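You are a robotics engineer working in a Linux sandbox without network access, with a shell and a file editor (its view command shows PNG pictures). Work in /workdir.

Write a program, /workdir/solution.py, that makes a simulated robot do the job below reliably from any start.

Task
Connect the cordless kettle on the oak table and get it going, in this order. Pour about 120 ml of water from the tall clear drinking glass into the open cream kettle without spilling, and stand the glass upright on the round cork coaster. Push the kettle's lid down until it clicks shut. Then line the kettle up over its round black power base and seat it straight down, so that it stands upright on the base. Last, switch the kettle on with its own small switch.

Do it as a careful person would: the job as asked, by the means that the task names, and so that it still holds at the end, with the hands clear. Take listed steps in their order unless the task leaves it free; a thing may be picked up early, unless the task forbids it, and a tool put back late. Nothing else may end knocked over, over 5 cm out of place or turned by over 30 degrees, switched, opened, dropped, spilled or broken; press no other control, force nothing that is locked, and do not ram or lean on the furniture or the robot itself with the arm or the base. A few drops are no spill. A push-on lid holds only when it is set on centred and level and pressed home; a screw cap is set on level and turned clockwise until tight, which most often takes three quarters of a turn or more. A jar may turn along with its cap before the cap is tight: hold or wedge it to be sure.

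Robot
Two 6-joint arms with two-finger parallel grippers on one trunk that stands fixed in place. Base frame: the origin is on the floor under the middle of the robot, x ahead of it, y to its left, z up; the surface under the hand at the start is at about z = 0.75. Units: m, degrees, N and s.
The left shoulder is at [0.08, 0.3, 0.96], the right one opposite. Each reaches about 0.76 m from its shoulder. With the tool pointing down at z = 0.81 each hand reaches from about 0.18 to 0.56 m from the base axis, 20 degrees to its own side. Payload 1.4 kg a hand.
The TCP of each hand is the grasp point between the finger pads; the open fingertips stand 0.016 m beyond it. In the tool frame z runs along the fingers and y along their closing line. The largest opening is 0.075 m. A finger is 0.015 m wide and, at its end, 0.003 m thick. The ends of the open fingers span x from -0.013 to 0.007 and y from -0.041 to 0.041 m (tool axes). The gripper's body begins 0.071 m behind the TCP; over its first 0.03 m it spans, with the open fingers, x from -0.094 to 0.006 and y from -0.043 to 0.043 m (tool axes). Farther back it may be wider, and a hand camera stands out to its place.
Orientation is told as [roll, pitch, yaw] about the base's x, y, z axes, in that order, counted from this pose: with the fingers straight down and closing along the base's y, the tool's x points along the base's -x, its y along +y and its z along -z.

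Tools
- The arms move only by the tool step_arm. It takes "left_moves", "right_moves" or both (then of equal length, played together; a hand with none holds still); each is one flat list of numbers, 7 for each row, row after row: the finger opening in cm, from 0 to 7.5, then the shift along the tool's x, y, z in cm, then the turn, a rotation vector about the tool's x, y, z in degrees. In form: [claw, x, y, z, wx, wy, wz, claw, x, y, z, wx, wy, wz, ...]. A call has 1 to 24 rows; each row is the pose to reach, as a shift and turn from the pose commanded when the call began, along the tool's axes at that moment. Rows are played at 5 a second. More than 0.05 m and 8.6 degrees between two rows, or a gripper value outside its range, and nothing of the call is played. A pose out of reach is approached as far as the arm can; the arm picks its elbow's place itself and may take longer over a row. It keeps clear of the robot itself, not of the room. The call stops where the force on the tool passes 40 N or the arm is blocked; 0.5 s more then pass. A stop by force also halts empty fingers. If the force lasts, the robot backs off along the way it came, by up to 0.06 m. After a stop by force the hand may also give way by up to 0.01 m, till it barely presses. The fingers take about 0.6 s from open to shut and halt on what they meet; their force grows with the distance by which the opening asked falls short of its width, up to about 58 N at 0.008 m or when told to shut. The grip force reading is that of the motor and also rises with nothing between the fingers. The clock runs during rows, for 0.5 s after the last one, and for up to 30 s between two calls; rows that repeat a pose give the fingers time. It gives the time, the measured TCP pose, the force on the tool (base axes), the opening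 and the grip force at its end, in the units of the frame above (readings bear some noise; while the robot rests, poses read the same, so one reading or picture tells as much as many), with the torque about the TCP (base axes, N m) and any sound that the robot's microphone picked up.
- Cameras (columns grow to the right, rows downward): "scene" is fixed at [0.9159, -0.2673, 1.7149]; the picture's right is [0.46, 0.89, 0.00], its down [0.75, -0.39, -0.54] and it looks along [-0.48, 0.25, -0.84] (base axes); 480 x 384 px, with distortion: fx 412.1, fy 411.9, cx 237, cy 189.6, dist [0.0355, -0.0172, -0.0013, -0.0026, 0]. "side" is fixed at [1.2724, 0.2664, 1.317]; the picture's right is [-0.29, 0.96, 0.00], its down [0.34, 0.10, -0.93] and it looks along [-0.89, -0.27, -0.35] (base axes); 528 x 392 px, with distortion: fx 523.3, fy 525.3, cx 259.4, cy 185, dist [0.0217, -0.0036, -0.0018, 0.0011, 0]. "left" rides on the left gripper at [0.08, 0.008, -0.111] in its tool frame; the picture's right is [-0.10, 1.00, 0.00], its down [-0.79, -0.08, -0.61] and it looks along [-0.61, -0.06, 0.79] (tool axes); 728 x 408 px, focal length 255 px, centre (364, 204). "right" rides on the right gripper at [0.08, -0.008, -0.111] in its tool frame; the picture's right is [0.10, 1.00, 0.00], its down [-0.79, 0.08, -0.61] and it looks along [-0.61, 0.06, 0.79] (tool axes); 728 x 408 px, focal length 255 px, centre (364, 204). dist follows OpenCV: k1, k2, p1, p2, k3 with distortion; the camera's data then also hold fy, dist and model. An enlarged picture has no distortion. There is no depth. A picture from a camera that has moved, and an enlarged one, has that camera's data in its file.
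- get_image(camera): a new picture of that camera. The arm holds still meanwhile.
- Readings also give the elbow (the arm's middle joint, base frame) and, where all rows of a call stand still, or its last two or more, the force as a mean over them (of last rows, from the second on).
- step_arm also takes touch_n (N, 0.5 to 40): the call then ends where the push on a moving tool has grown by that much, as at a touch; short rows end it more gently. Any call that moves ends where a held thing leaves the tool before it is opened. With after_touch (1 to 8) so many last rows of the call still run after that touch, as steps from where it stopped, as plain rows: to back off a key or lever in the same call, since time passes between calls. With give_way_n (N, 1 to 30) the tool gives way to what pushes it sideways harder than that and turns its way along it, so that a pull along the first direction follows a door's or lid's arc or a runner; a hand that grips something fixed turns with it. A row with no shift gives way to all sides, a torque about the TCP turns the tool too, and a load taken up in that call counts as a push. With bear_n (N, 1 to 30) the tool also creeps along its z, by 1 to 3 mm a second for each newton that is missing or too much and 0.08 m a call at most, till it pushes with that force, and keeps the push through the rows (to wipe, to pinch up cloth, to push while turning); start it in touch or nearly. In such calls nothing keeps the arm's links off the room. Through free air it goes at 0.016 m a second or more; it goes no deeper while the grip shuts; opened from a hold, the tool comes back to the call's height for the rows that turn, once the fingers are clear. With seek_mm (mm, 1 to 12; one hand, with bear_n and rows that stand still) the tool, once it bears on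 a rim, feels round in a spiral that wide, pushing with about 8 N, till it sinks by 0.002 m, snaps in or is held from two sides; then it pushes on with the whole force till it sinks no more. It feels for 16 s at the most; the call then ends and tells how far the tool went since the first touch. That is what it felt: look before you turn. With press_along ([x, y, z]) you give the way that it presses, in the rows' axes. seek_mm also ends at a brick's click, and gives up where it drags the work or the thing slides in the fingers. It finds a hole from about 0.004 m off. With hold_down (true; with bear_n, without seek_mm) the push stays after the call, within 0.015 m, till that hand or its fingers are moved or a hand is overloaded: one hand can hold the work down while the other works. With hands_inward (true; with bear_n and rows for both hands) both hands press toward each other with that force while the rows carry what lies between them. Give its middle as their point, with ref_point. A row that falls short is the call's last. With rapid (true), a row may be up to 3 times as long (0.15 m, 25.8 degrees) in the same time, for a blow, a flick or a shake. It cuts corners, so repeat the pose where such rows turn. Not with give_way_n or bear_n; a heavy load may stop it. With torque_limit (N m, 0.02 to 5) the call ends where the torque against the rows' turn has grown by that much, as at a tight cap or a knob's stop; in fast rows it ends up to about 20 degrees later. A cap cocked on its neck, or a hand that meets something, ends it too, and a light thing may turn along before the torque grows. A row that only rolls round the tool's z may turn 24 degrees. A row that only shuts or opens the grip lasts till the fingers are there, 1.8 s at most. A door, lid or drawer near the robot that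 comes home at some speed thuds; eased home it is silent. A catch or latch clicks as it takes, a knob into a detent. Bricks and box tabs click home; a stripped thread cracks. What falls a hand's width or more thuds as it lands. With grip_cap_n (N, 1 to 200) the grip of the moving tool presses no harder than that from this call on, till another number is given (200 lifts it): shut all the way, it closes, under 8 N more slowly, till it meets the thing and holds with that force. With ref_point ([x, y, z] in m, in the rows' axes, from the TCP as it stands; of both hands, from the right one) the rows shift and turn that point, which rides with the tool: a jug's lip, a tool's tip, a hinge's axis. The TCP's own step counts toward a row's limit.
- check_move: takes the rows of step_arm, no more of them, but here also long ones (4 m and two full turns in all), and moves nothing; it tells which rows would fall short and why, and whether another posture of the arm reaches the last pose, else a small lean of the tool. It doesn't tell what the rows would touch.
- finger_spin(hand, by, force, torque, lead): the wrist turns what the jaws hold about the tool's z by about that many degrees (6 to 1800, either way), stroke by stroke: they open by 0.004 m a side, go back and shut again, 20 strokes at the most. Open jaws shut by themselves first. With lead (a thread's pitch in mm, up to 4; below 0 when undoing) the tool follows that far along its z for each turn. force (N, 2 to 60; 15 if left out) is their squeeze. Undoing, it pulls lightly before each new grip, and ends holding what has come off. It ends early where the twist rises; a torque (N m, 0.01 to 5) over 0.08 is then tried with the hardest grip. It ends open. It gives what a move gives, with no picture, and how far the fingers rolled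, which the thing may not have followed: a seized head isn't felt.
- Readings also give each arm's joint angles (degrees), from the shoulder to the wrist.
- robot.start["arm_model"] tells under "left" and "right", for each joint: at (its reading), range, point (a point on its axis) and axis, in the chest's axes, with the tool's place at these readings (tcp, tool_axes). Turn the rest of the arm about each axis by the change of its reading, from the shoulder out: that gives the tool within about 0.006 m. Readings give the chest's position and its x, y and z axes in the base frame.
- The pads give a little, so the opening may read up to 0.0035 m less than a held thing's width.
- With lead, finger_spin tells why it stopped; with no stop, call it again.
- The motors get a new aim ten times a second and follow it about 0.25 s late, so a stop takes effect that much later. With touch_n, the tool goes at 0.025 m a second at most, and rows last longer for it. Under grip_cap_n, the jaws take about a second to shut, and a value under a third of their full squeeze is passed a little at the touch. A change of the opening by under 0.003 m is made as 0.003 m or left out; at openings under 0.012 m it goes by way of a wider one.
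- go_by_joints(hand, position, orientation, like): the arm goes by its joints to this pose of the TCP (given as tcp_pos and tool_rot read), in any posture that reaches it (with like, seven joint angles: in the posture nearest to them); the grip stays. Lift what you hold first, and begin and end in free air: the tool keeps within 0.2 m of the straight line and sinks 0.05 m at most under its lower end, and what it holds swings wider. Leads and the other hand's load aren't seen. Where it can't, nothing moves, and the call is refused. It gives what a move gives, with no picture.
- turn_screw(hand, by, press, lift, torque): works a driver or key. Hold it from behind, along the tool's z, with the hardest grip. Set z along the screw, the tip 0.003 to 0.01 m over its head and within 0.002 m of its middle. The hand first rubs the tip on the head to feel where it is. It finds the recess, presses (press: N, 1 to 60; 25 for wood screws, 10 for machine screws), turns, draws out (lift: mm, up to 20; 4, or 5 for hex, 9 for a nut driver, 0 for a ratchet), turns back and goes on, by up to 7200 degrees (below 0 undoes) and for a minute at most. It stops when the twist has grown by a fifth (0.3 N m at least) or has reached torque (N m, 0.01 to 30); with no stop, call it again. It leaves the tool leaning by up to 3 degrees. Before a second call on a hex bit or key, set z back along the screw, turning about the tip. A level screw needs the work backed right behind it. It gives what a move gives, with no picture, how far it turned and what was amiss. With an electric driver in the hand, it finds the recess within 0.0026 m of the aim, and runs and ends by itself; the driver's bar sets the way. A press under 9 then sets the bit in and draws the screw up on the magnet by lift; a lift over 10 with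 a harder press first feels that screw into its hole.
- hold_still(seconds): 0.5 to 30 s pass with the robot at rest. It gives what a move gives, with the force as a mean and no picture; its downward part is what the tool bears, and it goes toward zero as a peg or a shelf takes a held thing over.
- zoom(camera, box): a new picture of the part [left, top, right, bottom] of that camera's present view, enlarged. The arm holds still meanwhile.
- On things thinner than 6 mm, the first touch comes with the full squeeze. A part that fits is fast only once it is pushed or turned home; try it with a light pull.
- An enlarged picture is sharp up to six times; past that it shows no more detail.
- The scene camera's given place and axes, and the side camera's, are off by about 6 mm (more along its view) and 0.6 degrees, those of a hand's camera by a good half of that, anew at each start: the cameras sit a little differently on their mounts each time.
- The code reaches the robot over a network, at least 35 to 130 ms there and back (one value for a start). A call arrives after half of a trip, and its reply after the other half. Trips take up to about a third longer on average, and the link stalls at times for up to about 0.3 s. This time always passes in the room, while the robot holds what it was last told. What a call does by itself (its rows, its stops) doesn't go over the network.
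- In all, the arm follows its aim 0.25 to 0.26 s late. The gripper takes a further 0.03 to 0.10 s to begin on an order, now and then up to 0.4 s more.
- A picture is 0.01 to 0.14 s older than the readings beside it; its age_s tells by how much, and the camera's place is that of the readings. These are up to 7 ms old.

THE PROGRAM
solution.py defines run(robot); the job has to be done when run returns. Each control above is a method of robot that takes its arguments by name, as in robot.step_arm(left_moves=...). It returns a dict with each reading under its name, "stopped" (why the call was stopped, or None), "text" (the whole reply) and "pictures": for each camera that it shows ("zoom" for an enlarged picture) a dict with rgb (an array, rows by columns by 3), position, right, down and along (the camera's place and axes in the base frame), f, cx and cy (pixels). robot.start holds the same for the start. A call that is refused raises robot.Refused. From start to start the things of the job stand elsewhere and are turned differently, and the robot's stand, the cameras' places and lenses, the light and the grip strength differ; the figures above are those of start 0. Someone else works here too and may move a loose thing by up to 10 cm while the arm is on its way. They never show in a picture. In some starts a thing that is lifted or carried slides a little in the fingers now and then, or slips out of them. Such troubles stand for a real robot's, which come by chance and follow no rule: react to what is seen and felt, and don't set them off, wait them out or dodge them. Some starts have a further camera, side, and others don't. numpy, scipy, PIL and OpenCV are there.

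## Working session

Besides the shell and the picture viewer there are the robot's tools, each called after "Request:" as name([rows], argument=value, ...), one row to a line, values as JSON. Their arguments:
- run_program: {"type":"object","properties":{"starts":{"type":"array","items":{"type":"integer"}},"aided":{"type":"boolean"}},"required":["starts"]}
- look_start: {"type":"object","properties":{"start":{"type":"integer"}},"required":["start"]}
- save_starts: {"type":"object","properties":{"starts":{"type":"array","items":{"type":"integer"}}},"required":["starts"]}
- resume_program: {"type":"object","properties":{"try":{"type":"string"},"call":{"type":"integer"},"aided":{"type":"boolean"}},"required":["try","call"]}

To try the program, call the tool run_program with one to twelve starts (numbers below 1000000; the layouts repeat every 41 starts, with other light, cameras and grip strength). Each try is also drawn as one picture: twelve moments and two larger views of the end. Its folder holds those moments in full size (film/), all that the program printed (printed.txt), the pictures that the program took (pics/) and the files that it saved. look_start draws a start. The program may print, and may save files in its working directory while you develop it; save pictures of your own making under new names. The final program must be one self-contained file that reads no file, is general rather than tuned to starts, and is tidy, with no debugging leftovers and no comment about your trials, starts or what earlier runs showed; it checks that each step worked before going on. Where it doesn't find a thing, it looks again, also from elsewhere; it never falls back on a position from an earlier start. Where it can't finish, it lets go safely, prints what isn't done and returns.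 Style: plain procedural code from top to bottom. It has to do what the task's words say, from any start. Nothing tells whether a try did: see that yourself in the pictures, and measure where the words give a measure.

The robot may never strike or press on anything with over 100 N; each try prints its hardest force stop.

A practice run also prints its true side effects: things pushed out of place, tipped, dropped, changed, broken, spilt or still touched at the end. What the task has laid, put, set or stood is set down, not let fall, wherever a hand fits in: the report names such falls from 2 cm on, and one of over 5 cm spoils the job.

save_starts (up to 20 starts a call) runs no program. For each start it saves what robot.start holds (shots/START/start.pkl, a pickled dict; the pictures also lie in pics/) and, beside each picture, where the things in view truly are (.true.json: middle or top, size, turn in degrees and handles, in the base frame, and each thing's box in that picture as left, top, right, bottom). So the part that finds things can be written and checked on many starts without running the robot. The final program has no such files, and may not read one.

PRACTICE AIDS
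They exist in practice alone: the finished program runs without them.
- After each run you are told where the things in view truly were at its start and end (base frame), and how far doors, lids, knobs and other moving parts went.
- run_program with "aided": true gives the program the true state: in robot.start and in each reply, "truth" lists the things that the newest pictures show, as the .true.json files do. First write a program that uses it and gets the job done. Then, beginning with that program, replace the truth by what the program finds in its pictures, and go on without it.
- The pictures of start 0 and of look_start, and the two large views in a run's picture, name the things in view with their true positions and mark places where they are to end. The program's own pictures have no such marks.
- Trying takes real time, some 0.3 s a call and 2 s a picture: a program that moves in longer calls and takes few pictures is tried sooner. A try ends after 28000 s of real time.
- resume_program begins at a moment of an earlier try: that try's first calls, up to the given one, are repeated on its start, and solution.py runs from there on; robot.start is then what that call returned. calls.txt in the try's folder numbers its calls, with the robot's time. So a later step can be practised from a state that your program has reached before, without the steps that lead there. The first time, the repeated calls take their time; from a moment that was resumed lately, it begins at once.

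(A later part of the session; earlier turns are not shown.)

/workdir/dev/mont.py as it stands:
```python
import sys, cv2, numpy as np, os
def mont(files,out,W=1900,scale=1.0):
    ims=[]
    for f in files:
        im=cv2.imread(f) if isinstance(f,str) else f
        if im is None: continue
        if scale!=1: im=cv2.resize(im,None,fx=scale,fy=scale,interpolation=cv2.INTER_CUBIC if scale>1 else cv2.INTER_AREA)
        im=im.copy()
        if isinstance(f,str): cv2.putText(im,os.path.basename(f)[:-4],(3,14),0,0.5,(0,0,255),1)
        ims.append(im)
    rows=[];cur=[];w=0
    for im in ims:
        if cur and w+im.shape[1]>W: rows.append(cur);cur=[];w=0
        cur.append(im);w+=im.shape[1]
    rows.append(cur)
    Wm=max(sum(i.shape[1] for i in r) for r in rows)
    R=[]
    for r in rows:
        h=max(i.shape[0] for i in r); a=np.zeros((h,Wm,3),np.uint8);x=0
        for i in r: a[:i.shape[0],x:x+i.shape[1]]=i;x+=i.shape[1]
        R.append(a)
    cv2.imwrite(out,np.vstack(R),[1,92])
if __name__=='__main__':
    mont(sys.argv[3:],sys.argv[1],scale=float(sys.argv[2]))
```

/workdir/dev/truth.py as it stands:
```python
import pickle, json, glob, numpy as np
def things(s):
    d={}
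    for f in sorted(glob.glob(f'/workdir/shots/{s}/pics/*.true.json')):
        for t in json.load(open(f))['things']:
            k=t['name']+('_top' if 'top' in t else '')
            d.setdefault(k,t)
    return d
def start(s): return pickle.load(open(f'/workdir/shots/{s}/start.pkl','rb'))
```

View /workdir/v/a.jpg

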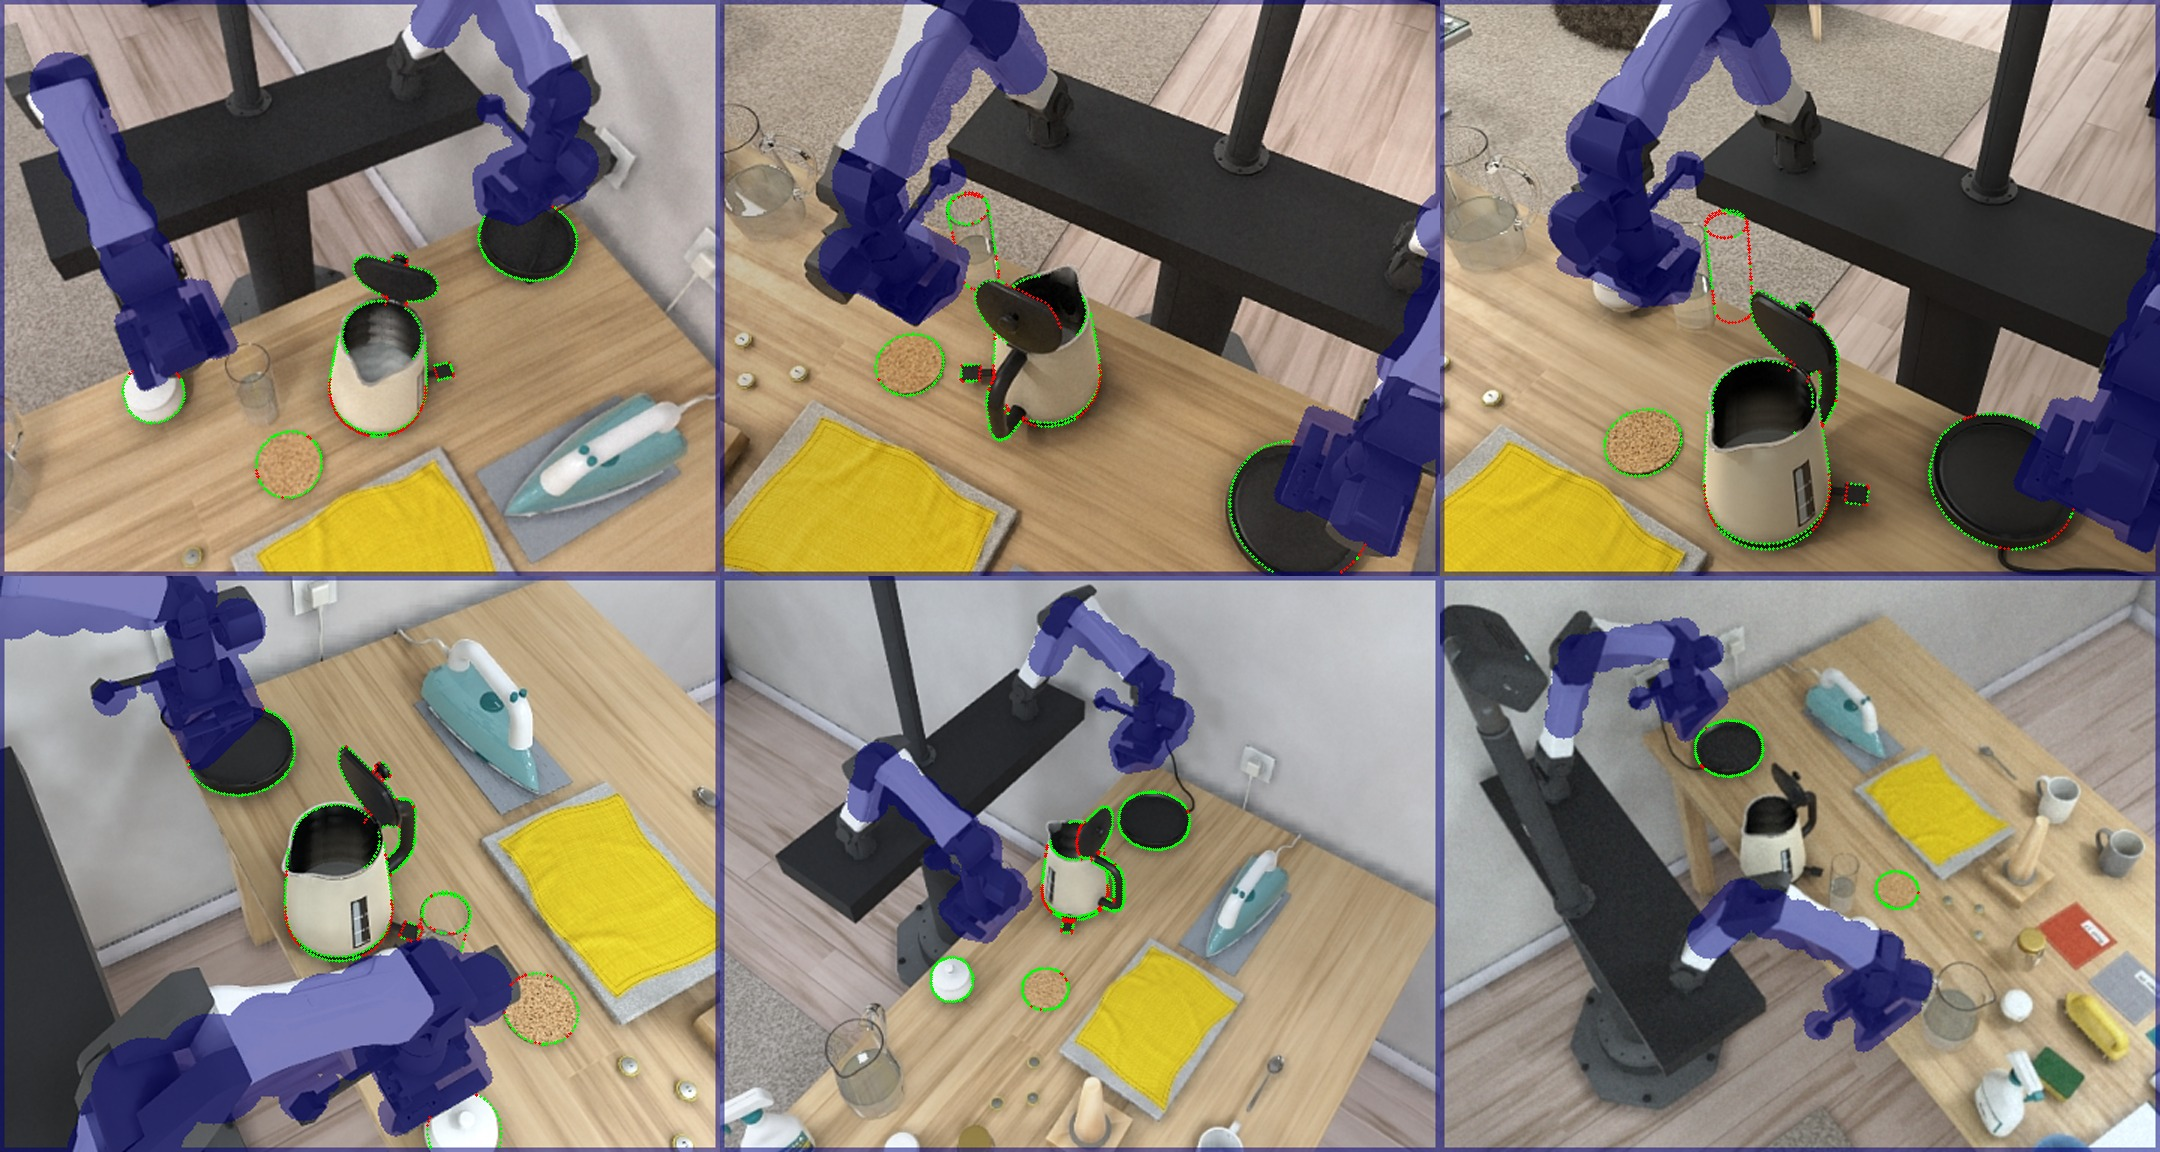

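```bash
cd /workdir; ls; ls src dev runs; wc src/*; cat src/p1.py
```

```text
dev
pics
runs
shots
solution.py
src
start0
v
dev:
an2.py
an3.py
an4.py
cal0.py
e1.py
e10.py
e11.py
e2.py
e3.py
e4.py
e5.py
e6.py
e7.py
e8.py
e9.py
err0.pkl
fit.pkl
fitshape.py
kin.py
lib.py
mk.sh
mont.py
plan0.py
plan0c.py
shape.py
st1.py
st2.py
st3.py
st4.py
st5.py
t1.py
t2.py
t3.py
t4.py
t5.py
t6.py
t7.py
t8.py
t9.py
ta.py
truth.py
vis0.py
xcal.py
xload.py
xmove.py

runs:
003_start0
004_start0
005_start0
006_start0
007_start0
008_start0
009_start0
010_start0
011_start0
012_start0
013_start0
014_start0

src:
p1.py
p2.py
  297  1610 11749 src/p1.py
  302  2103 15913 src/p2.py
  599  3713 27662 total
"""Fill the kettle from the glass, shut its lid, seat it on its base and switch it on.

Lengths are in metres and angles in radians, unless a name or comment says otherwise.
Poses are 4 x 4 matrices in the base frame; most helpers take whole arrays of them.
"""
import cv2
import numpy as np
from scipy.spatial import ConvexHull
from scipy.spatial.transform import Rotation

DEG = np.pi / 180
TABLE = 0.75
HANDS = {"left": 1.0, "right": -1.0}

# What the program knows at the moment: the robot, its last reply and the estimates.
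now = {}


# ---------------------------------------------------------------- geometry

def unit(v):
    return v / np.maximum(np.linalg.norm(v, axis=-1, keepdims=True), 1e-12)


def wrap(angle):
    return (angle + np.pi) % (2 * np.pi) - np.pi


def rot(axis, angle):
    angle = np.asarray(angle, float)
    i, j = (axis + 1) % 3, (axis + 2) % 3
    T = np.zeros(angle.shape + (4, 4)) + np.eye(4)
    T[..., i, i] = T[..., j, j] = np.cos(angle)
    T[..., j, i], T[..., i, j] = np.sin(angle), -np.sin(angle)
    return T


def at(x=0.0, y=0.0, z=0.0):
    x, y, z = np.broadcast_arrays(x, y, z)
    T = np.zeros(x.shape + (4, 4)) + np.eye(4)
    T[..., 0, 3], T[..., 1, 3], T[..., 2, 3] = x, y, z
    return T


def pose_of(six):
    """Poses from x, y, z and the turns about x, y and z."""
    x, y, z, a, b, c = np.moveaxis(six, -1, 0)
    return at(x, y, z) @ rot(0, a) @ rot(1, b) @ rot(2, c)


def six_of(T):
    return np.r_[T[:3, 3], Rotation.from_matrix(T[:3, :3]).as_euler("XYZ")]


def inv(T):
    return np.linalg.inv(T)


def place(T, points):
    return points @ np.swapaxes(T[..., :3, :3], -1, -2) + T[..., None, :3, 3]


def pointing(heading, down):
    """Tool axes with the fingers along a heading, that far below level, closing sideways."""
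    return rot(2, heading) @ rot(1, np.pi / 2 + np.asarray(down))


def turn_between(A, B):
    return Rotation.from_matrix(A[:3, :3].T @ B[:3, :3]).as_rotvec()


def line(A, B, step=0.02, angle=5 * DEG):
    """Evenly spaced poses after A, up to B."""
    turn, shift = turn_between(A, B), B[:3, 3] - A[:3, 3]
    count = int(max(np.linalg.norm(shift) / step, np.linalg.norm(turn) / angle)) + 1
    t = np.arange(1, count + 1)[:, None] / count
    poses = at(*(A[:3, 3] + t * shift).T)
    poses[:, :3, :3] = A[:3, :3] @ Rotation.from_rotvec(t * turn).as_matrix()
    return poses


def grid(*axes):
    """All combinations of the given values, as one flat array for each."""
    return [a.ravel() for a in np.meshgrid(*axes, indexing="ij")]


def rings(*radii_and_heights, count=48):
    a = np.arange(count) * 2 * np.pi / count
    return np.vstack([np.c_[r * np.cos(a), r * np.sin(a), z + 0 * a] for r, z in radii_and_heights])


# ---------------------------------------------------------------- the arms

UPPER_ARM, FOREARM, FOREARM_BEND, WRIST = 0.264, 0.25224, 13.76 * DEG, 0.074
WRIST_TO_TCP = at(0.0442, 0, 0.1664)
TCP_TO_TIP = at(z=0.016)
LOWEST = np.array([-120, -85, 28, -85, -83, -114]) * DEG
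HIGHEST = np.array([120, 115, 171, 85, 83, 114]) * DEG
STIFFNESS = np.array([80, 80, 80, 10, 10, 10.0])  # N m per radian


def arm_root(hand):
    return at(0.06, 0.3 * HANDS[hand], 0.96)


def links(hand, q):
    """Upper arm, forearm, wrist link and TCP for swing, lift, elbow, pitch, side and roll."""
    swing, lift, elbow, pitch, side, roll = np.moveaxis(q, -1, 0)
    upper = arm_root(hand) @ rot(2, swing) @ at(0.02) @ rot(1, lift)
    fore = upper @ at(z=UPPER_ARM) @ rot(1, elbow - FOREARM_BEND)
    wrist = fore @ at(z=FOREARM) @ rot(1, pitch + FOREARM_BEND)
    return upper, fore, wrist, wrist @ at(z=WRIST) @ rot(0, -side) @ rot(2, roll) @ WRIST_TO_TCP


def solve_arm(hand, T):
    """The elbow-up joint angles for a pose of the TCP; out of reach, the elbow is straight."""
    T = inv(arm_root(hand)) @ T @ inv(WRIST_TO_TCP)
    swing = np.arctan2(T[..., 1, 3], T[..., 0, 3])
    T = rot(2, -swing) @ T
    side = np.arcsin(np.clip(T[..., 1, 2], -1, 1))
    slope = np.arctan2(T[..., 0, 2], T[..., 2, 2])
    rest = rot(0, side) @ rot(1, -slope) @ T
    out, up = T[..., 0, 3] - 0.02 - WRIST * np.sin(slope), T[..., 2, 3] - WRIST * np.cos(slope)
    cosine = (out ** 2 + up ** 2 - UPPER_ARM ** 2 - FOREARM ** 2) / (2 * UPPER_ARM * FOREARM)
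    bend = np.arccos(np.clip(cosine, -1, 1))
    lift = np.arctan2(out, up) - np.arctan2(FOREARM * np.sin(bend), UPPER_ARM + FOREARM * np.cos(bend))
    elbow, roll = bend + FOREARM_BEND, np.arctan2(rest[..., 1, 0], rest[..., 0, 0])
    return np.stack([swing, lift, elbow, wrap(slope - lift - elbow), side, roll], -1)


def joint_room(q):
    return np.minimum(q - LOWEST, HIGHEST - q).min(-1)


def read_joints(hand):
    q, s = np.radians(now["reply"][hand + "_joint angles"]), HANDS[hand]
    return np.array([-s * q[0], q[1], q[3], q[4], s * (q[5] - np.pi / 2), -s * q[6]])


def read_opening(hand):
    return now["reply"][hand + "_grip_width"]


def sag_per_newton(hand, q, centre):
    """How far the soft joints give way to a weight that hangs at a point of the tool."""
    upper, fore, wrist, tool = links(hand, q)
    hub = wrist @ at(z=WRIST)
    weight = place(tool, centre[None])[..., 0, :]
    joints = [(upper, upper[..., :3, 1]), (fore, fore[..., :3, 1]), (wrist, wrist[..., :3, 1]),
              (hub, -wrist[..., :3, 0]), (hub, tool[..., :3, 2])]
    torques = [np.sum(axis * np.cross(weight - T[..., :3, 3], [0, 0, -1]), -1) for T, axis in joints]
    return np.stack([0 * torques[0]] + torques, -1) / STIFFNESS


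# Balls (x, y, z, radius) that cover the gripper and the links, each in its own frame.
PALM = np.c_[np.array(grid(np.linspace(-0.091, 0.003, 5), np.linspace(-0.045, 0.045, 4), [-0.074, -0.095])).T,
             np.full(40, 0.004)]
HAND_BACK = np.array([(-0.044, 0, z, 0.032) for z in (-0.12, -0.145, -0.17)]
                     + [(x, 0, -0.118, 0.008) for x in (0.01, 0.035, 0.06)] + [(0.087, 0, -0.119, 0.022)])
LINK_BALLS = [np.array([(0, 0, z, 0.04) for z in (0.1, 0.16, 0.21, 0.264)]),
              np.array([(0, 0, z, 0.04) for z in (0.05, 0.1, 0.15, 0.2, 0.25)]),
              np.array([(0, 0, 0.04, 0.035), (-0.06, 0, 0.074, 0.035)])]
# Cuts through a finger: z, least x, greatest x, thickness.
FINGER_CUTS = [(0.016, -0.008, 0.006, 0.003), (0.0, -0.02, 0.008, 0.005), (-0.02, -0.033, 0.01, 0.01),
               (-0.04, -0.05, 0.012, 0.016), (-0.055, -0.07, 0.013, 0.02), (-0.067, -0.094, 0.014, 0.022)]


def finger_points(opening, side):
    return np.array([(x, side * (opening / 2 + y), z) for z, low, high, thick in FINGER_CUTS
                     for x in np.linspace(low, high, int((high - low) / 0.03) + 2) for y in (0, thick)])


def arm_balls(hand, q):
    """Centres and radii of the balls that cover an arm, without its fingers."""
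    groups = LINK_BALLS + [np.vstack([HAND_BACK, PALM])]
    centres = [place(stand(hand) @ T, balls[:, :3]) for T, balls in zip(links(hand, q), groups)]
    return np.concatenate(centres, -2), np.vstack(groups)[:, 3]


# ---------------------------------------------------------------- the things

# Each thing's origin is the middle of its foot. The kettle's x points to its handle.
GLASS_RADIUS, GLASS_HEIGHT = 0.03, 0.176
COASTER_HEIGHT = 0.006
BASE_RADIUS, BASE_SEAT, BASE_RIM = 0.0895, 0.017, 0.023
KETTLE_HEIGHT = 0.196
KETTLE_PROFILE = [(0.078, 0.0169), (0.078, 0.028), (0.0771, 0.04), (0.0724, 0.085), (0.0605, 0.19)]
HANDLE_PATH = np.array([(0.06, 0, 0.1782), (0.09, 0, 0.18), (0.105, 0, 0.1782), (0.1155, 0, 0.1695),
                        (0.1221, 0, 0.151), (0.1265, 0, 0.079), (0.1235, 0, 0.06), (0.114, 0, 0.0485),
                        (0.097, 0, 0.0418), (0.075, 0, 0.0372)])
HANDLE_RADIUS = 0.0112
LID_OPEN = 81.8 * DEG
SWITCH = rot(2, -60 * DEG) @ at(0.1124, 0, 0.0228)

# How a part looks beside what lies behind it. Clear parts and marks hide nothing.
DARK, PLAIN, WHITE, CLEAR, MARK = range(5)


def lid_pose(angle):
    return at(0.062, 0, 0.199) @ rot(1, angle) @ at(-0.062, 0, -0.199)


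def part(points, shade):
    """A convex part: its corners, its face planes and its shade."""
    planes = np.unique(ConvexHull(points, qhull_options="QJ").equations.round(4), axis=0)
    return points, planes, shade


def kettle_parts(lid):
    ball = HANDLE_RADIUS * rings(*[(np.cos(a), np.sin(a)) for a in np.arange(-3, 4) * 0.45], count=14)
    cover = rings((0.0585, 0.199), (0.0585, 0.2015), (0.0523, 0.1924))
    cover[:, 0] = np.maximum(cover[:, 0], -0.0419)
    knob = rings((0.01, 0.2173), (0.01, 0.2259), count=12) - [0.0129, 0, 0]
    paddle = np.array(grid([-0.0133, 0.0133], [-0.012, 0.012], [-0.0022, 0.0022])).T
    parts = [part(rings(*KETTLE_PROFILE), PLAIN), part(rings((0.0775, 0.0024), (0.0785, 0.0169)), DARK),
             part(place(lid_pose(lid), cover), DARK), part(place(lid_pose(lid), knob), DARK),
             part(place(SWITCH, paddle), DARK)]
    parts += [part(np.vstack([a + ball, b + ball]), DARK) for a, b in zip(HANDLE_PATH, HANDLE_PATH[1:])]
    return parts + [part(rings((0.055, 0.196), (0.055, 0.1962)), MARK)] * (lid > 0)


def all_parts(lid):
    bowl = rings((0.03, 0.0), (0.042, 0.018), (0.0445, 0.035), (0.04, 0.064), (0.025, 0.074), count=24)
    return {"kettle": kettle_parts(lid),
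            "base": [part(rings((0.0902, 0.0026), (BASE_RADIUS, BASE_RIM)), DARK)],
            "coaster": [part(rings((0.05, 0.0005), (0.05, COASTER_HEIGHT)), PLAIN)],
            "glass": [part(rings((0.0295, 0.002), (0.0295, 0.17)), CLEAR),
                      part(rings((0.029, 0.1755), (0.029, GLASS_HEIGHT)), CLEAR)],
            "bowl": [part(bowl, WHITE)]}


# ---------------------------------------------------------------- the estimate

# One Gaussian estimate holds the errors of the arms (joint zeros, footing, camera mount), those
# of the fixed cameras, the error of the present picture alone, and the poses of the things.
THINGS = ["kettle", "base", "coaster", "glass", "bowl"]
SLOT = {"left": slice(0, 18), "right": slice(18, 36)}
SLOT.update({name: slice(36 + 6 * i, 42 + 6 * i) for i, name in enumerate(["scene", "side", "shake"] + THINGS)})
SIZE = SLOT[THINGS[-1]].stop


def spread(metres, degrees):
    return np.r_[np.broadcast_to(metres, 3), np.broadcast_to(degrees, 3) * DEG]


def forget(name, value, sigma):
    """Replace one block of the estimate by a value that is only known that well."""
    slot = SLOT[name]
    now["x"][slot] = value
    now["P"][slot, :] = now["P"][:, slot] = 0
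    now["P"][slot, slot] = np.diag(np.square(sigma) + 1e-12)


def begin_estimate():
    now.update(x=np.zeros(SIZE), P=np.eye(SIZE) * 1e-12, known=set(), lid=LID_OPEN, parts=all_parts(LID_OPEN))
    for hand in HANDS:
        forget(hand, 0, np.r_[np.array([1.2, 1.2, 1.2, 3, 3, 3]) * DEG, spread(0.007, 0.7), spread(0.0025, 0.35)])
    for camera in ("scene", "side"):
        forget(camera, 0, spread([0.006, 0.006, 0.012], 0.5))


def stands_at(name, T, metres, degrees):
    """Note that a thing stands upright, about at this pose."""
    six = six_of(T) * [1, 1, 1, 0, 0, 1]
    forget(name, six, spread([metres, metres, 0], [0, 0, degrees if name == "kettle" else 0]))
    now["known"].add(name)


def pose(name):
    return pose_of(now["x"][SLOT[name]])


def stand(hand, x=None):
    """The small pose by which the whole arm is out of place."""
    errors = (now["x"] if x is None else x)[..., SLOT[hand]]
    return arm_root(hand) @ pose_of(errors[..., 6:12]) @ inv(arm_root(hand))


def joint_zeros(hand):
    return now["x"][SLOT[hand]][:6]


def true_joints(hand):
    return read_joints(hand) + joint_zeros(hand)


def tool_at(hand, q):
    return stand(hand) @ links(hand, q)[3]


def joints_for(hand, T):
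    return solve_arm(hand, inv(stand(hand)) @ T)


def tool_pose(hand):
    return tool_at(hand, true_joints(hand))
```

```bash
cd /workdir; cat src/p2.py; cat dev/lib.py; cat dev/ta.py
```

```text
# ---------------------------------------------------------------- pictures

def make_view(camera, picture):
    rgb = np.asarray(picture["rgb"], np.float32)
    T = at(*picture["position"])
    T[:3, :3] = Rotation.from_matrix(np.array([picture[k] for k in ("right", "down", "along")]).T).as_matrix()
    logs = np.log(rgb + 20)
    light = logs.mean(-1)
    view = {"camera": camera, "rgb": rgb, "given": T, "dist": picture.get("dist"), "maps": {},
            "f": np.array([picture["f"], picture.get("fy", picture["f"])]),
            "centre": np.array([picture["cx"], picture["cy"]]) - 0.5,
            "tone": np.dstack([light, 1.5 * (logs[..., 0] - logs[..., 2]), 2.5 * (logs[..., 1] - light)]),
            "joints": {hand: read_joints(hand) for hand in HANDS},
            "openings": {hand: read_opening(hand) for hand in HANDS}}
    if camera in HANDS:
        view["mount"] = inv(links(camera, read_joints(camera))[3]) @ T
    return view


def camera_pose(view, x=None):
    x = now["x"] if x is None else x
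    camera, errors = view["camera"], x[..., SLOT[view["camera"]]]
    if camera not in HANDS:
        return view["given"] @ pose_of(errors) @ pose_of(x[..., SLOT["shake"]])
    tool = stand(camera, x) @ links(camera, view["joints"][camera] + errors[..., :6])[3]
    return tool @ view["mount"] @ pose_of(errors[..., 12:]) @ pose_of(x[..., SLOT["shake"]])


def to_pixels(view, points):
    """Pixels of points that are given in the camera's frame."""
    xy = points[..., :2] / np.maximum(points[..., 2:], 1e-3)
    if view["dist"] is not None:
        k1, k2, p1, p2, k3 = view["dist"]
        x, y = xy[..., 0], xy[..., 1]
        r2 = np.minimum(x * x + y * y, 1.5)
        k = 1 + r2 * (k1 + r2 * (k2 + r2 * k3))
        xy = np.stack([x * k + 2 * p1 * x * y + p2 * (r2 + 2 * x * x),
                       y * k + p1 * (r2 + 2 * y * y) + 2 * p2 * x * y], -1)
    return xy * view["f"] + view["centre"]


def project(view, points):
    return to_pixels(view, place(inv(camera_pose(view)), points))


def sample(image, uv):
    flat = np.clip(uv, -9, 9999).astype(np.float32).reshape(len(uv), -1, 2)
    chunks = [cv2.remap(image, flat[i:i + 30000], None, cv2.INTER_LINEAR) for i in range(0, len(flat), 30000)]
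    return np.concatenate(chunks).reshape(uv.shape[:-1] + image.shape[2:])


def mask_robot(view):
    """Mark the pixels of a view that show neither arm and are not at its border."""
    free = np.zeros(view["rgb"].shape[:2], np.uint8)
    free[3:-3, 3:-3] = 1
    to_camera = inv(camera_pose(view))
    for hand in HANDS:
        q = view["joints"][hand] + joint_zeros(hand)
        centres, radii = arm_balls(hand, q)
        centres = place(to_camera, centres)
        for centre, uv, radius in zip(centres, to_pixels(view, centres), radii):
            if centre[2] > 2 * radius + 0.02 and np.abs(uv).max() < 3000:
                cv2.circle(free, (int(uv[0]), int(uv[1])), int(view["f"][0] * radius / centre[2]) + 2, 0, -1)
        for points in [finger_points(view["openings"][hand], side) for side in (-1, 1)] + [PALM[:, :3]]:
            points = place(to_camera @ tool_at(hand, q), points)
            if points[:, 2].min() > 0.02:
                polygon = cv2.convexHull(to_pixels(view, points).astype(np.int32))
                cv2.fillConvexPoly(free, polygon, 0)
                cv2.polylines(free, [polygon], True, 0, 9)
    view["free"] = free


def silhouette(corners, eye, step):
    """Points along the outline of a convex part as seen from the eye, and their outward normals."""
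    middle = corners.mean(0)
    along = unit(middle - eye)
    across = unit(np.cross(along, [0.01, 0.02, 1]))
    rays = (corners - eye) @ np.array([across, np.cross(along, across), along]).T
    order = cv2.convexHull((rays[:, :2] / np.maximum(rays[:, 2:], 1e-3)).astype(np.float32), returnPoints=False)
    loop = corners[np.r_[order.ravel(), order.ravel()[0]]]
    lengths = np.r_[0, np.cumsum(np.linalg.norm(np.diff(unit(loop - eye), axis=0), axis=1))]
    marks = np.arange(0.5 * step, lengths[-1] * np.linalg.norm(middle - eye), step) / np.linalg.norm(middle - eye)
    i = np.clip(np.searchsorted(lengths, marks) - 1, 0, len(loop) - 2)
    edges = loop[i + 1] - loop[i]
    points = loop[i] + edges * ((marks - lengths[i]) / (lengths[i + 1] - lengths[i] + 1e-12))[:, None]
    normals = unit(np.cross(edges, points - eye))
    return points, normals * np.sign(np.sum(normals * (points - middle), 1))[:, None]


def ray_entry(planes, eye, rays):
    """The share of each ray at which it enters a convex part; infinite where it misses."""
    slope = rays @ planes[:, :3].T
    share = -(planes[:, :3] @ eye + planes[:, 3]) / np.where(np.abs(slope) < 1e-12, 1e-12, slope)
    enter, leave = np.where(slope < 0, share, 0).max(1), np.where(slope >= 0, share, np.inf).min(1)
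    return np.where(enter < leave, enter, np.inf)


def outline(name, T, eye, others=(), step=0.005):
    """The edges that a thing at T shows to the eye: points and normals in its frame, and shades."""
    own_eye = place(inv(T), eye[None])[0]
    pieces = [silhouette(corners, own_eye, step) for corners, _, _ in now["parts"][name]]
    points, normals = np.vstack([p for p, _ in pieces]), np.vstack([n for _, n in pieces])
    shades = np.concatenate([np.full(len(p), shade) for (p, _), (_, _, shade) in zip(pieces, now["parts"][name])])
    beside = place(T, points + 0.0012 * normals)
    black = (shades == DARK) | (shades == MARK)
    seen = np.ones(len(points), bool)
    for other, U in [(name, T)] + [(o, pose(o)) for o in others if o != name]:
        local = place(inv(U), np.vstack([eye, beside]))
        for _, planes, shade in now["parts"][other]:
            if shade not in (CLEAR, MARK):
                entry = ray_entry(planes, local[0], local[1:] - local[0])
                seen &= (entry > 0.985) & ~(black & (shade == DARK) & np.isfinite(entry))
    if name == "kettle":
        seen &= ~((shades == PLAIN) & (points[:, 2] > 0.178)) & ~((shades == MARK) & (points[:, 0] < -0.045))
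    return points[seen], normals[seen], shades[seen]


def gradient_maps(view, blur):
    if blur not in view["maps"]:
        smooth = cv2.GaussianBlur(view["tone"], (0, 0), blur)
        gx, gy = [cv2.Sobel(smooth, cv2.CV_32F, *order) * (blur / 3) for order in ((1, 0), (0, 1))]
        xx, yy, xy = [cv2.GaussianBlur((a * b).sum(-1), (0, 0), blur) for a, b in ((gx, gx), (gy, gy), (gx, gy))]
        view["maps"][blur] = np.dstack([gx[..., 0], gy[..., 0], xx - yy, 2 * xy]), np.dstack([xx + yy, view["free"]])
    return view["maps"][blur]


def edge_scores(view, uv, normals, shades, blur):
    """How well each outline point lies on an edge of its kind (-1 to 1), and whether it is in view."""
    first, second = gradient_maps(view, blur)
    g, (energy, free) = sample(first, uv), np.moveaxis(sample(second, uv), -1, 0)
    nx, ny = normals.astype(np.float32).T
    rise = (g[..., 0] * nx + g[..., 1] * ny) * np.where(shades == WHITE, -1, 1).astype(np.float32)
    lined_up = (g[..., 2] * (nx * nx - ny * ny) + g[..., 3] * (2 * nx * ny)) / (energy + 0.03 ** 2)
    lined_up = lined_up * (1 + lined_up) / 2 * (lined_up > 0) + 0.4 * lined_up * (lined_up < 0)
    signed = np.isin(shades, (DARK, WHITE, MARK))
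    scores = np.where(signed, np.tanh(rise / np.where(shades == WHITE, 0.1, 0.3)) * np.maximum(lined_up, 0.2), lined_up)
    return scores * free, free


def in_picture(view, name, points, normals, x=None):
    """Pixels and picture normals of a thing's outline."""
    x = now["x"] if x is None else x
    T = inv(camera_pose(view, x)) @ pose_of(x[..., SLOT[name]])
    return to_pixels(view, place(T, points)), unit((normals @ np.swapaxes(T[..., :3, :3], -1, -2))[..., :2])


def visible_outlines(view, names):
    eye = camera_pose(view)[:3, 3]
    shown = {}
    for name in names:
        points, normals, shades = outline(name, pose(name), eye, now["known"])
        depth = place(inv(camera_pose(view)) @ pose(name), points)[:, 2]
        uv = in_picture(view, name, points, normals)[0]
        inside = (depth > 0.03) & (uv > -25).all(1) & (uv < np.array(view["free"].shape[::-1]) + 25).all(1)
        if inside.sum() >= 20:
            shown[name] = points[inside], normals[inside], shades[inside]
    return shown


def linearise(view, shown):
    """Pixels, normals and shades of all shown outlines, and how the pixels follow the estimate."""
    nudged = now["x"] + np.vstack([np.zeros(SIZE), 1e-5 * np.eye(SIZE)])
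    results = [in_picture(view, name, points, normals, nudged) for name, (points, normals, _) in shown.items()]
    uv, normals = [np.concatenate(r, 1) for r in zip(*results)]
    shades = np.concatenate([s for _, _, s in shown.values()])
    return uv[0], normals[0], shades, np.moveaxis((uv[1:] - uv[0]) / 1e-5, 0, -1)


def search_nearby(view, shown):
    """Move the estimate, within its uncertainty, to where the outlines best lie on edges."""
    uv, normals, shades, J = [a[::2] for a in linearise(view, shown)]
    root = np.linalg.cholesky(now["P"] + 1e-14 * np.eye(SIZE))
    _, sizes, ways = np.linalg.svd((J @ root).reshape(-1, SIZE) / np.sqrt(len(uv)), full_matrices=False)
    ways, sizes = root @ ways[sizes > 0.8].T, sizes[sizes > 0.8]
    if len(sizes) == 0:
        return
    moves = (J @ ways).reshape(-1, len(sizes)).astype(np.float32)
    random = np.random.default_rng(0)
    tries = random.normal(size=(int(np.clip(np.prod(1 + sizes / 1.5), 200, 12000)), len(sizes))) * 1.2
    tries[0] = 0
    for blur, scatter in ((2.5, 3.0), (2.5, 2.0), (1.5, 1.2), (1.5, 0.7), (1.5, 0)):
        shifted = uv.astype(np.float32) + (tries.astype(np.float32) @ moves.T).reshape(len(tries), -1, 2)
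        scores = edge_scores(view, shifted, normals, shades, blur)[0].sum(1) - 0.3 * np.sum(tries ** 2, 1)
        best = tries[np.argsort(-scores)[:25]]
        steps = random.normal(size=(25, 30, len(sizes))) * np.minimum(scatter / sizes, 0.5)
        tries = np.vstack([best, (best[:, None] + steps).reshape(-1, len(sizes))])
    now["x"] = now["x"] + ways @ tries[0]


def nearest_edges(view, uv, normals, shades, reach):
    """For each outline point, the distance along its normal to the best edge; NaN without one."""
    offsets = np.arange(-reach - 1.5, reach + 1.6, 0.5)
    sideways = np.array([-1.5, 0, 1.5])[:, None] * normals[:, None, None, ::-1] * [1, -1]
    spots = uv[:, None, None] + offsets[:, None, None] * normals[:, None, None] + sideways
    colours = sample(cv2.GaussianBlur(view["rgb"], (0, 0), 0.7), spots).mean(2)
    steps = colours[:, 3:-1] - colours[:, 1:-3]
    rise = steps.mean(-1)
    change = np.linalg.norm(steps, axis=-1) / 1.7 + 1.5 * np.linalg.norm(steps - rise[..., None], axis=-1)
    dark = np.isin(shades, (DARK, MARK))[:, None]
    edge = np.where(dark, rise, change)
    strength = np.where(dark, rise * 60 / (colours.mean(-1)[:, :-4] + 20), change)
    peak = (edge[:, 1:-1] >= edge[:, :-2]) & (edge[:, 1:-1] >= edge[:, 2:]) & (strength[:, 1:-1] > 3)
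    merit = peak * np.minimum(strength, 20 + 0.1 * strength)[:, 1:-1] * np.exp(-(offsets[3:-3] / reach) ** 2)
    rows, best = np.arange(len(uv)), merit.argmax(1)
    a, b, c = [edge[rows, best + i] for i in range(3)]
    found = offsets[3:-3][best] + 0.5 * np.clip(0.5 * (a - c) / np.minimum(a - 2 * b + c, -1e-6), -0.5, 0.5)
    return np.where((merit[rows, best] > 0) & (sample(view["free"], uv[:, None])[:, 0] > 0), found, np.nan)


def pixels_per_metre(view, name):
    return view["f"][0] / np.linalg.norm(camera_pose(view)[:3, 3] - pose(name)[:3, 3] - [0, 0, 0.05])


def fit_outlines(view, names, prior):
    """Fit the estimate to the edges near the outlines; gives the covariance that goes with it."""
    covariance = now["P"]
    for reach in (6, 4, 3, 3):
        shown = visible_outlines(view, names)
        if not shown:
            break
        uv, normals, shades, J = linearise(view, shown)
        scale = np.concatenate([np.full(len(s), pixels_per_metre(view, name)) for name, (_, _, s) in shown.items()])
        sigma = np.hypot(0.4, scale * np.choose(shades, [0.0004, 0.0005, 0.004, 0.001, 0.0007]))
        gap = nearest_edges(view, uv, normals, shades, reach)
        good = np.isfinite(gap)
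        H = np.sum(J * normals[..., None], 1)[good] / sigma[good, None]
        gap = gap[good] / sigma[good]
        step = np.zeros(SIZE)
        for _ in range(6):
            weights = 1 / (1 + ((gap - H @ step) / (0.5 * reach)) ** 2) ** 2 / 9
            covariance = np.linalg.solve(np.eye(SIZE) + now["P"] @ (H.T * weights) @ H, now["P"])
            step = prior - now["x"] + covariance @ (H.T @ (weights * (gap - H @ (prior - now["x"]))))
        now["x"] = now["x"] + step
    return (covariance + covariance.T) / 2


def supports(view, names):
    """For each thing that a view should show well, how well its outline lies on edges."""
    result = {}
    for name, (points, normals, shades) in visible_outlines(view, names).items():
        scores, free = edge_scores(view, *in_picture(view, name, points, normals), shades, 1.2)
        if free.sum() >= (60 if name == "kettle" else 25):
            result[name] = scores.sum() / free.sum()
    return result


LEAST_SUPPORT = {"kettle": 0.45, "base": 0.5, "coaster": 0.3, "glass": 0.3, "bowl": 0.3}


def take_in(view):
    """Update the estimate from a view. Gives, for the things in it, whether each is where expected."""
    forget("shake", 0, spread(0.0012, 0.2) if view["camera"] in HANDS else spread(0.0003, 0.02))
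    prior, verdict = now["x"], {}
    mask_robot(view)
    names = list(visible_outlines(view, now["known"]))
    while names:
        search_nearby(view, visible_outlines(view, names))
        covariance = fit_outlines(view, names, prior)
        shares = {name: s / LEAST_SUPPORT[name] for name, s in supports(view, names).items()}
        if shares and len(shares) == len(names) and min(shares.values()) >= 1:
            now["P"] = covariance
            return {**verdict, **dict.fromkeys(names, True)}
        if len(shares) == len(names):
            verdict[min(shares, key=shares.get)] = False
        names = [name for name in shares if name not in verdict]
        now["x"] = prior
    return verdict


def place_scores(view, name, x, y, yaw=0.0):
    """Summed edge scores, and the count of points in view, of a thing standing at each of these places."""
    camera = camera_pose(view)
    heading = rot(2, np.arctan2(camera[1, 3] - y, camera[0, 3] - x))
    middle = np.argmin(np.hypot(x - x.mean(), y - y.mean()))
    turns = rot(2, yaw + 0 * x) if name == "kettle" else heading
    poses = at(x, y, TABLE) @ turns
    points, normals, shades = outline(name, poses[middle], camera[:3, 3], now["known"], 0.008)
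    if len(points) < 5:
        return 0 * x, 0 * x
    T = inv(camera) @ poses
    uv = to_pixels(view, place(T, points).astype(np.float32))
    size = view["f"][0] / np.linalg.norm(T[middle, :3, 3])
    scores, free = edge_scores(view, uv, unit((normals @ T[middle, :3, :3].T)[:, :2]), shades,
                               1.2 if size < 900 else 2.0)
    return scores.sum(1), free.sum(1)


def search_table(views, name, low, high):
    """The best place for a thing between two corners of the table, by all views: score, pose."""
    step, tile = (0.006, 0.12) if name == "kettle" else (0.003, 0.06)
    yaws = np.arange(0, 360, 15) * DEG if name == "kettle" else [0.0]
    best = (-1.0, None)
    for x0, y0 in zip(*grid(np.arange(low[0], high[0], tile), np.arange(low[1], high[1], tile))):
        x, y = grid(x0 + np.arange(0, tile, step), y0 + np.arange(0, tile, step))
        for yaw in yaws:
            scores, counts = np.sum([place_scores(view, name, x, y, yaw) for view in views], 0)
            scores = scores / (counts + 10 + 10 * len(views))
            if scores.max() > best[0]:
                best = scores.max(), at(x[scores.argmax()], y[scores.argmax()], TABLE) @ rot(2, yaw)
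    return best

import sys,glob; sys.path.insert(0,'/workdir/dev')
from truth import things,start
from mont import mont
for f in sorted(glob.glob('/workdir/src/p[0-9].py')): exec(compile(open(f).read(),f,'exec'))
import pickle,time
np.set_printoptions(precision=3,suppress=True,linewidth=200)
TN={'kettle':'kettle','base':'kettle base','coaster':'coaster','glass':'tall glass','bowl':'sugar bowl'}
def tpose(th,name):
    t=th[TN[name]]; T=at(*t['centre'][:2],t['foot_top_z'][0])
    return T@rot(2,t['yaw']*DEG)@at(-0.0315) if name=='kettle' else T
def draw(view,names=None,scale=1):
    im=view['rgb'].astype(np.uint8)[:,:,::-1].copy(); im[view['free']==0]=im[view['free']==0]//2+np.array([60,0,0],np.uint8)
    im=cv2.resize(im,None,fx=scale,fy=scale,interpolation=cv2.INTER_CUBIC)
    for n,(p,m,s) in visible_outlines(view,now['known'] if names is None else names).items():
        uv,nn=in_picture(view,n,p,m); sc,fr=edge_scores(view,uv,nn,s,1.2)
        for u,c,f in zip(uv,sc,fr):
            if f: cv2.circle(im,tuple(np.round(((u+.5)*scale-.5)*16).astype(int)),18,(0,255,0) if c>0.4 else (0,0,255),-1,shift=4)
    return im
from lib import *
ims=[]
for s in map(int,sys.argv[1:]):
    st=start(s); th=things(s); now['reply']=st; begin_estimate(); t0=time.time()
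    v=make_view('scene',st['pictures']['scene']); mask_robot(v); out='%2d'%s
    for n,lo,hi in [('kettle',(0.3,-0.22),(0.72,0.22)),('base',(0.25,-0.1),(0.75,0.5)),('bowl',(0.25,-0.5),(0.75,0.1)),('coaster',(0.25,-0.5),(0.8,0.1)),('glass',(0.22,-0.45),(0.7,0.1))]:
        sc,T=search_table([v],n,lo,hi); E=inv(tpose(th,n))@T; e=np.linalg.norm(E[:2,3])
        out+=' | %s %.2f e%3.0f'%(n[:4],sc,e*1000)+(' y%4.0f'%(six_of(E)[5]/DEG) if n=='kettle' else '')+('!' if e>0.03 else ' ')
        stands_at(n,T if e<0.03 else tpose(th,n),0.03,15) if e<0.03 else None
    t1=time.time(); r=take_in(v); sp=supports(v,now['known']); print(out,'%.0f %.1f'%(t1-t0,time.time()-t1),{k[:4]:round(float(x),2) for k,x in sp.items()})
    ims.append(draw(v,scale=1.5))
mont(ims[:6],'/workdir/v/a.jpg',W=2200)
```

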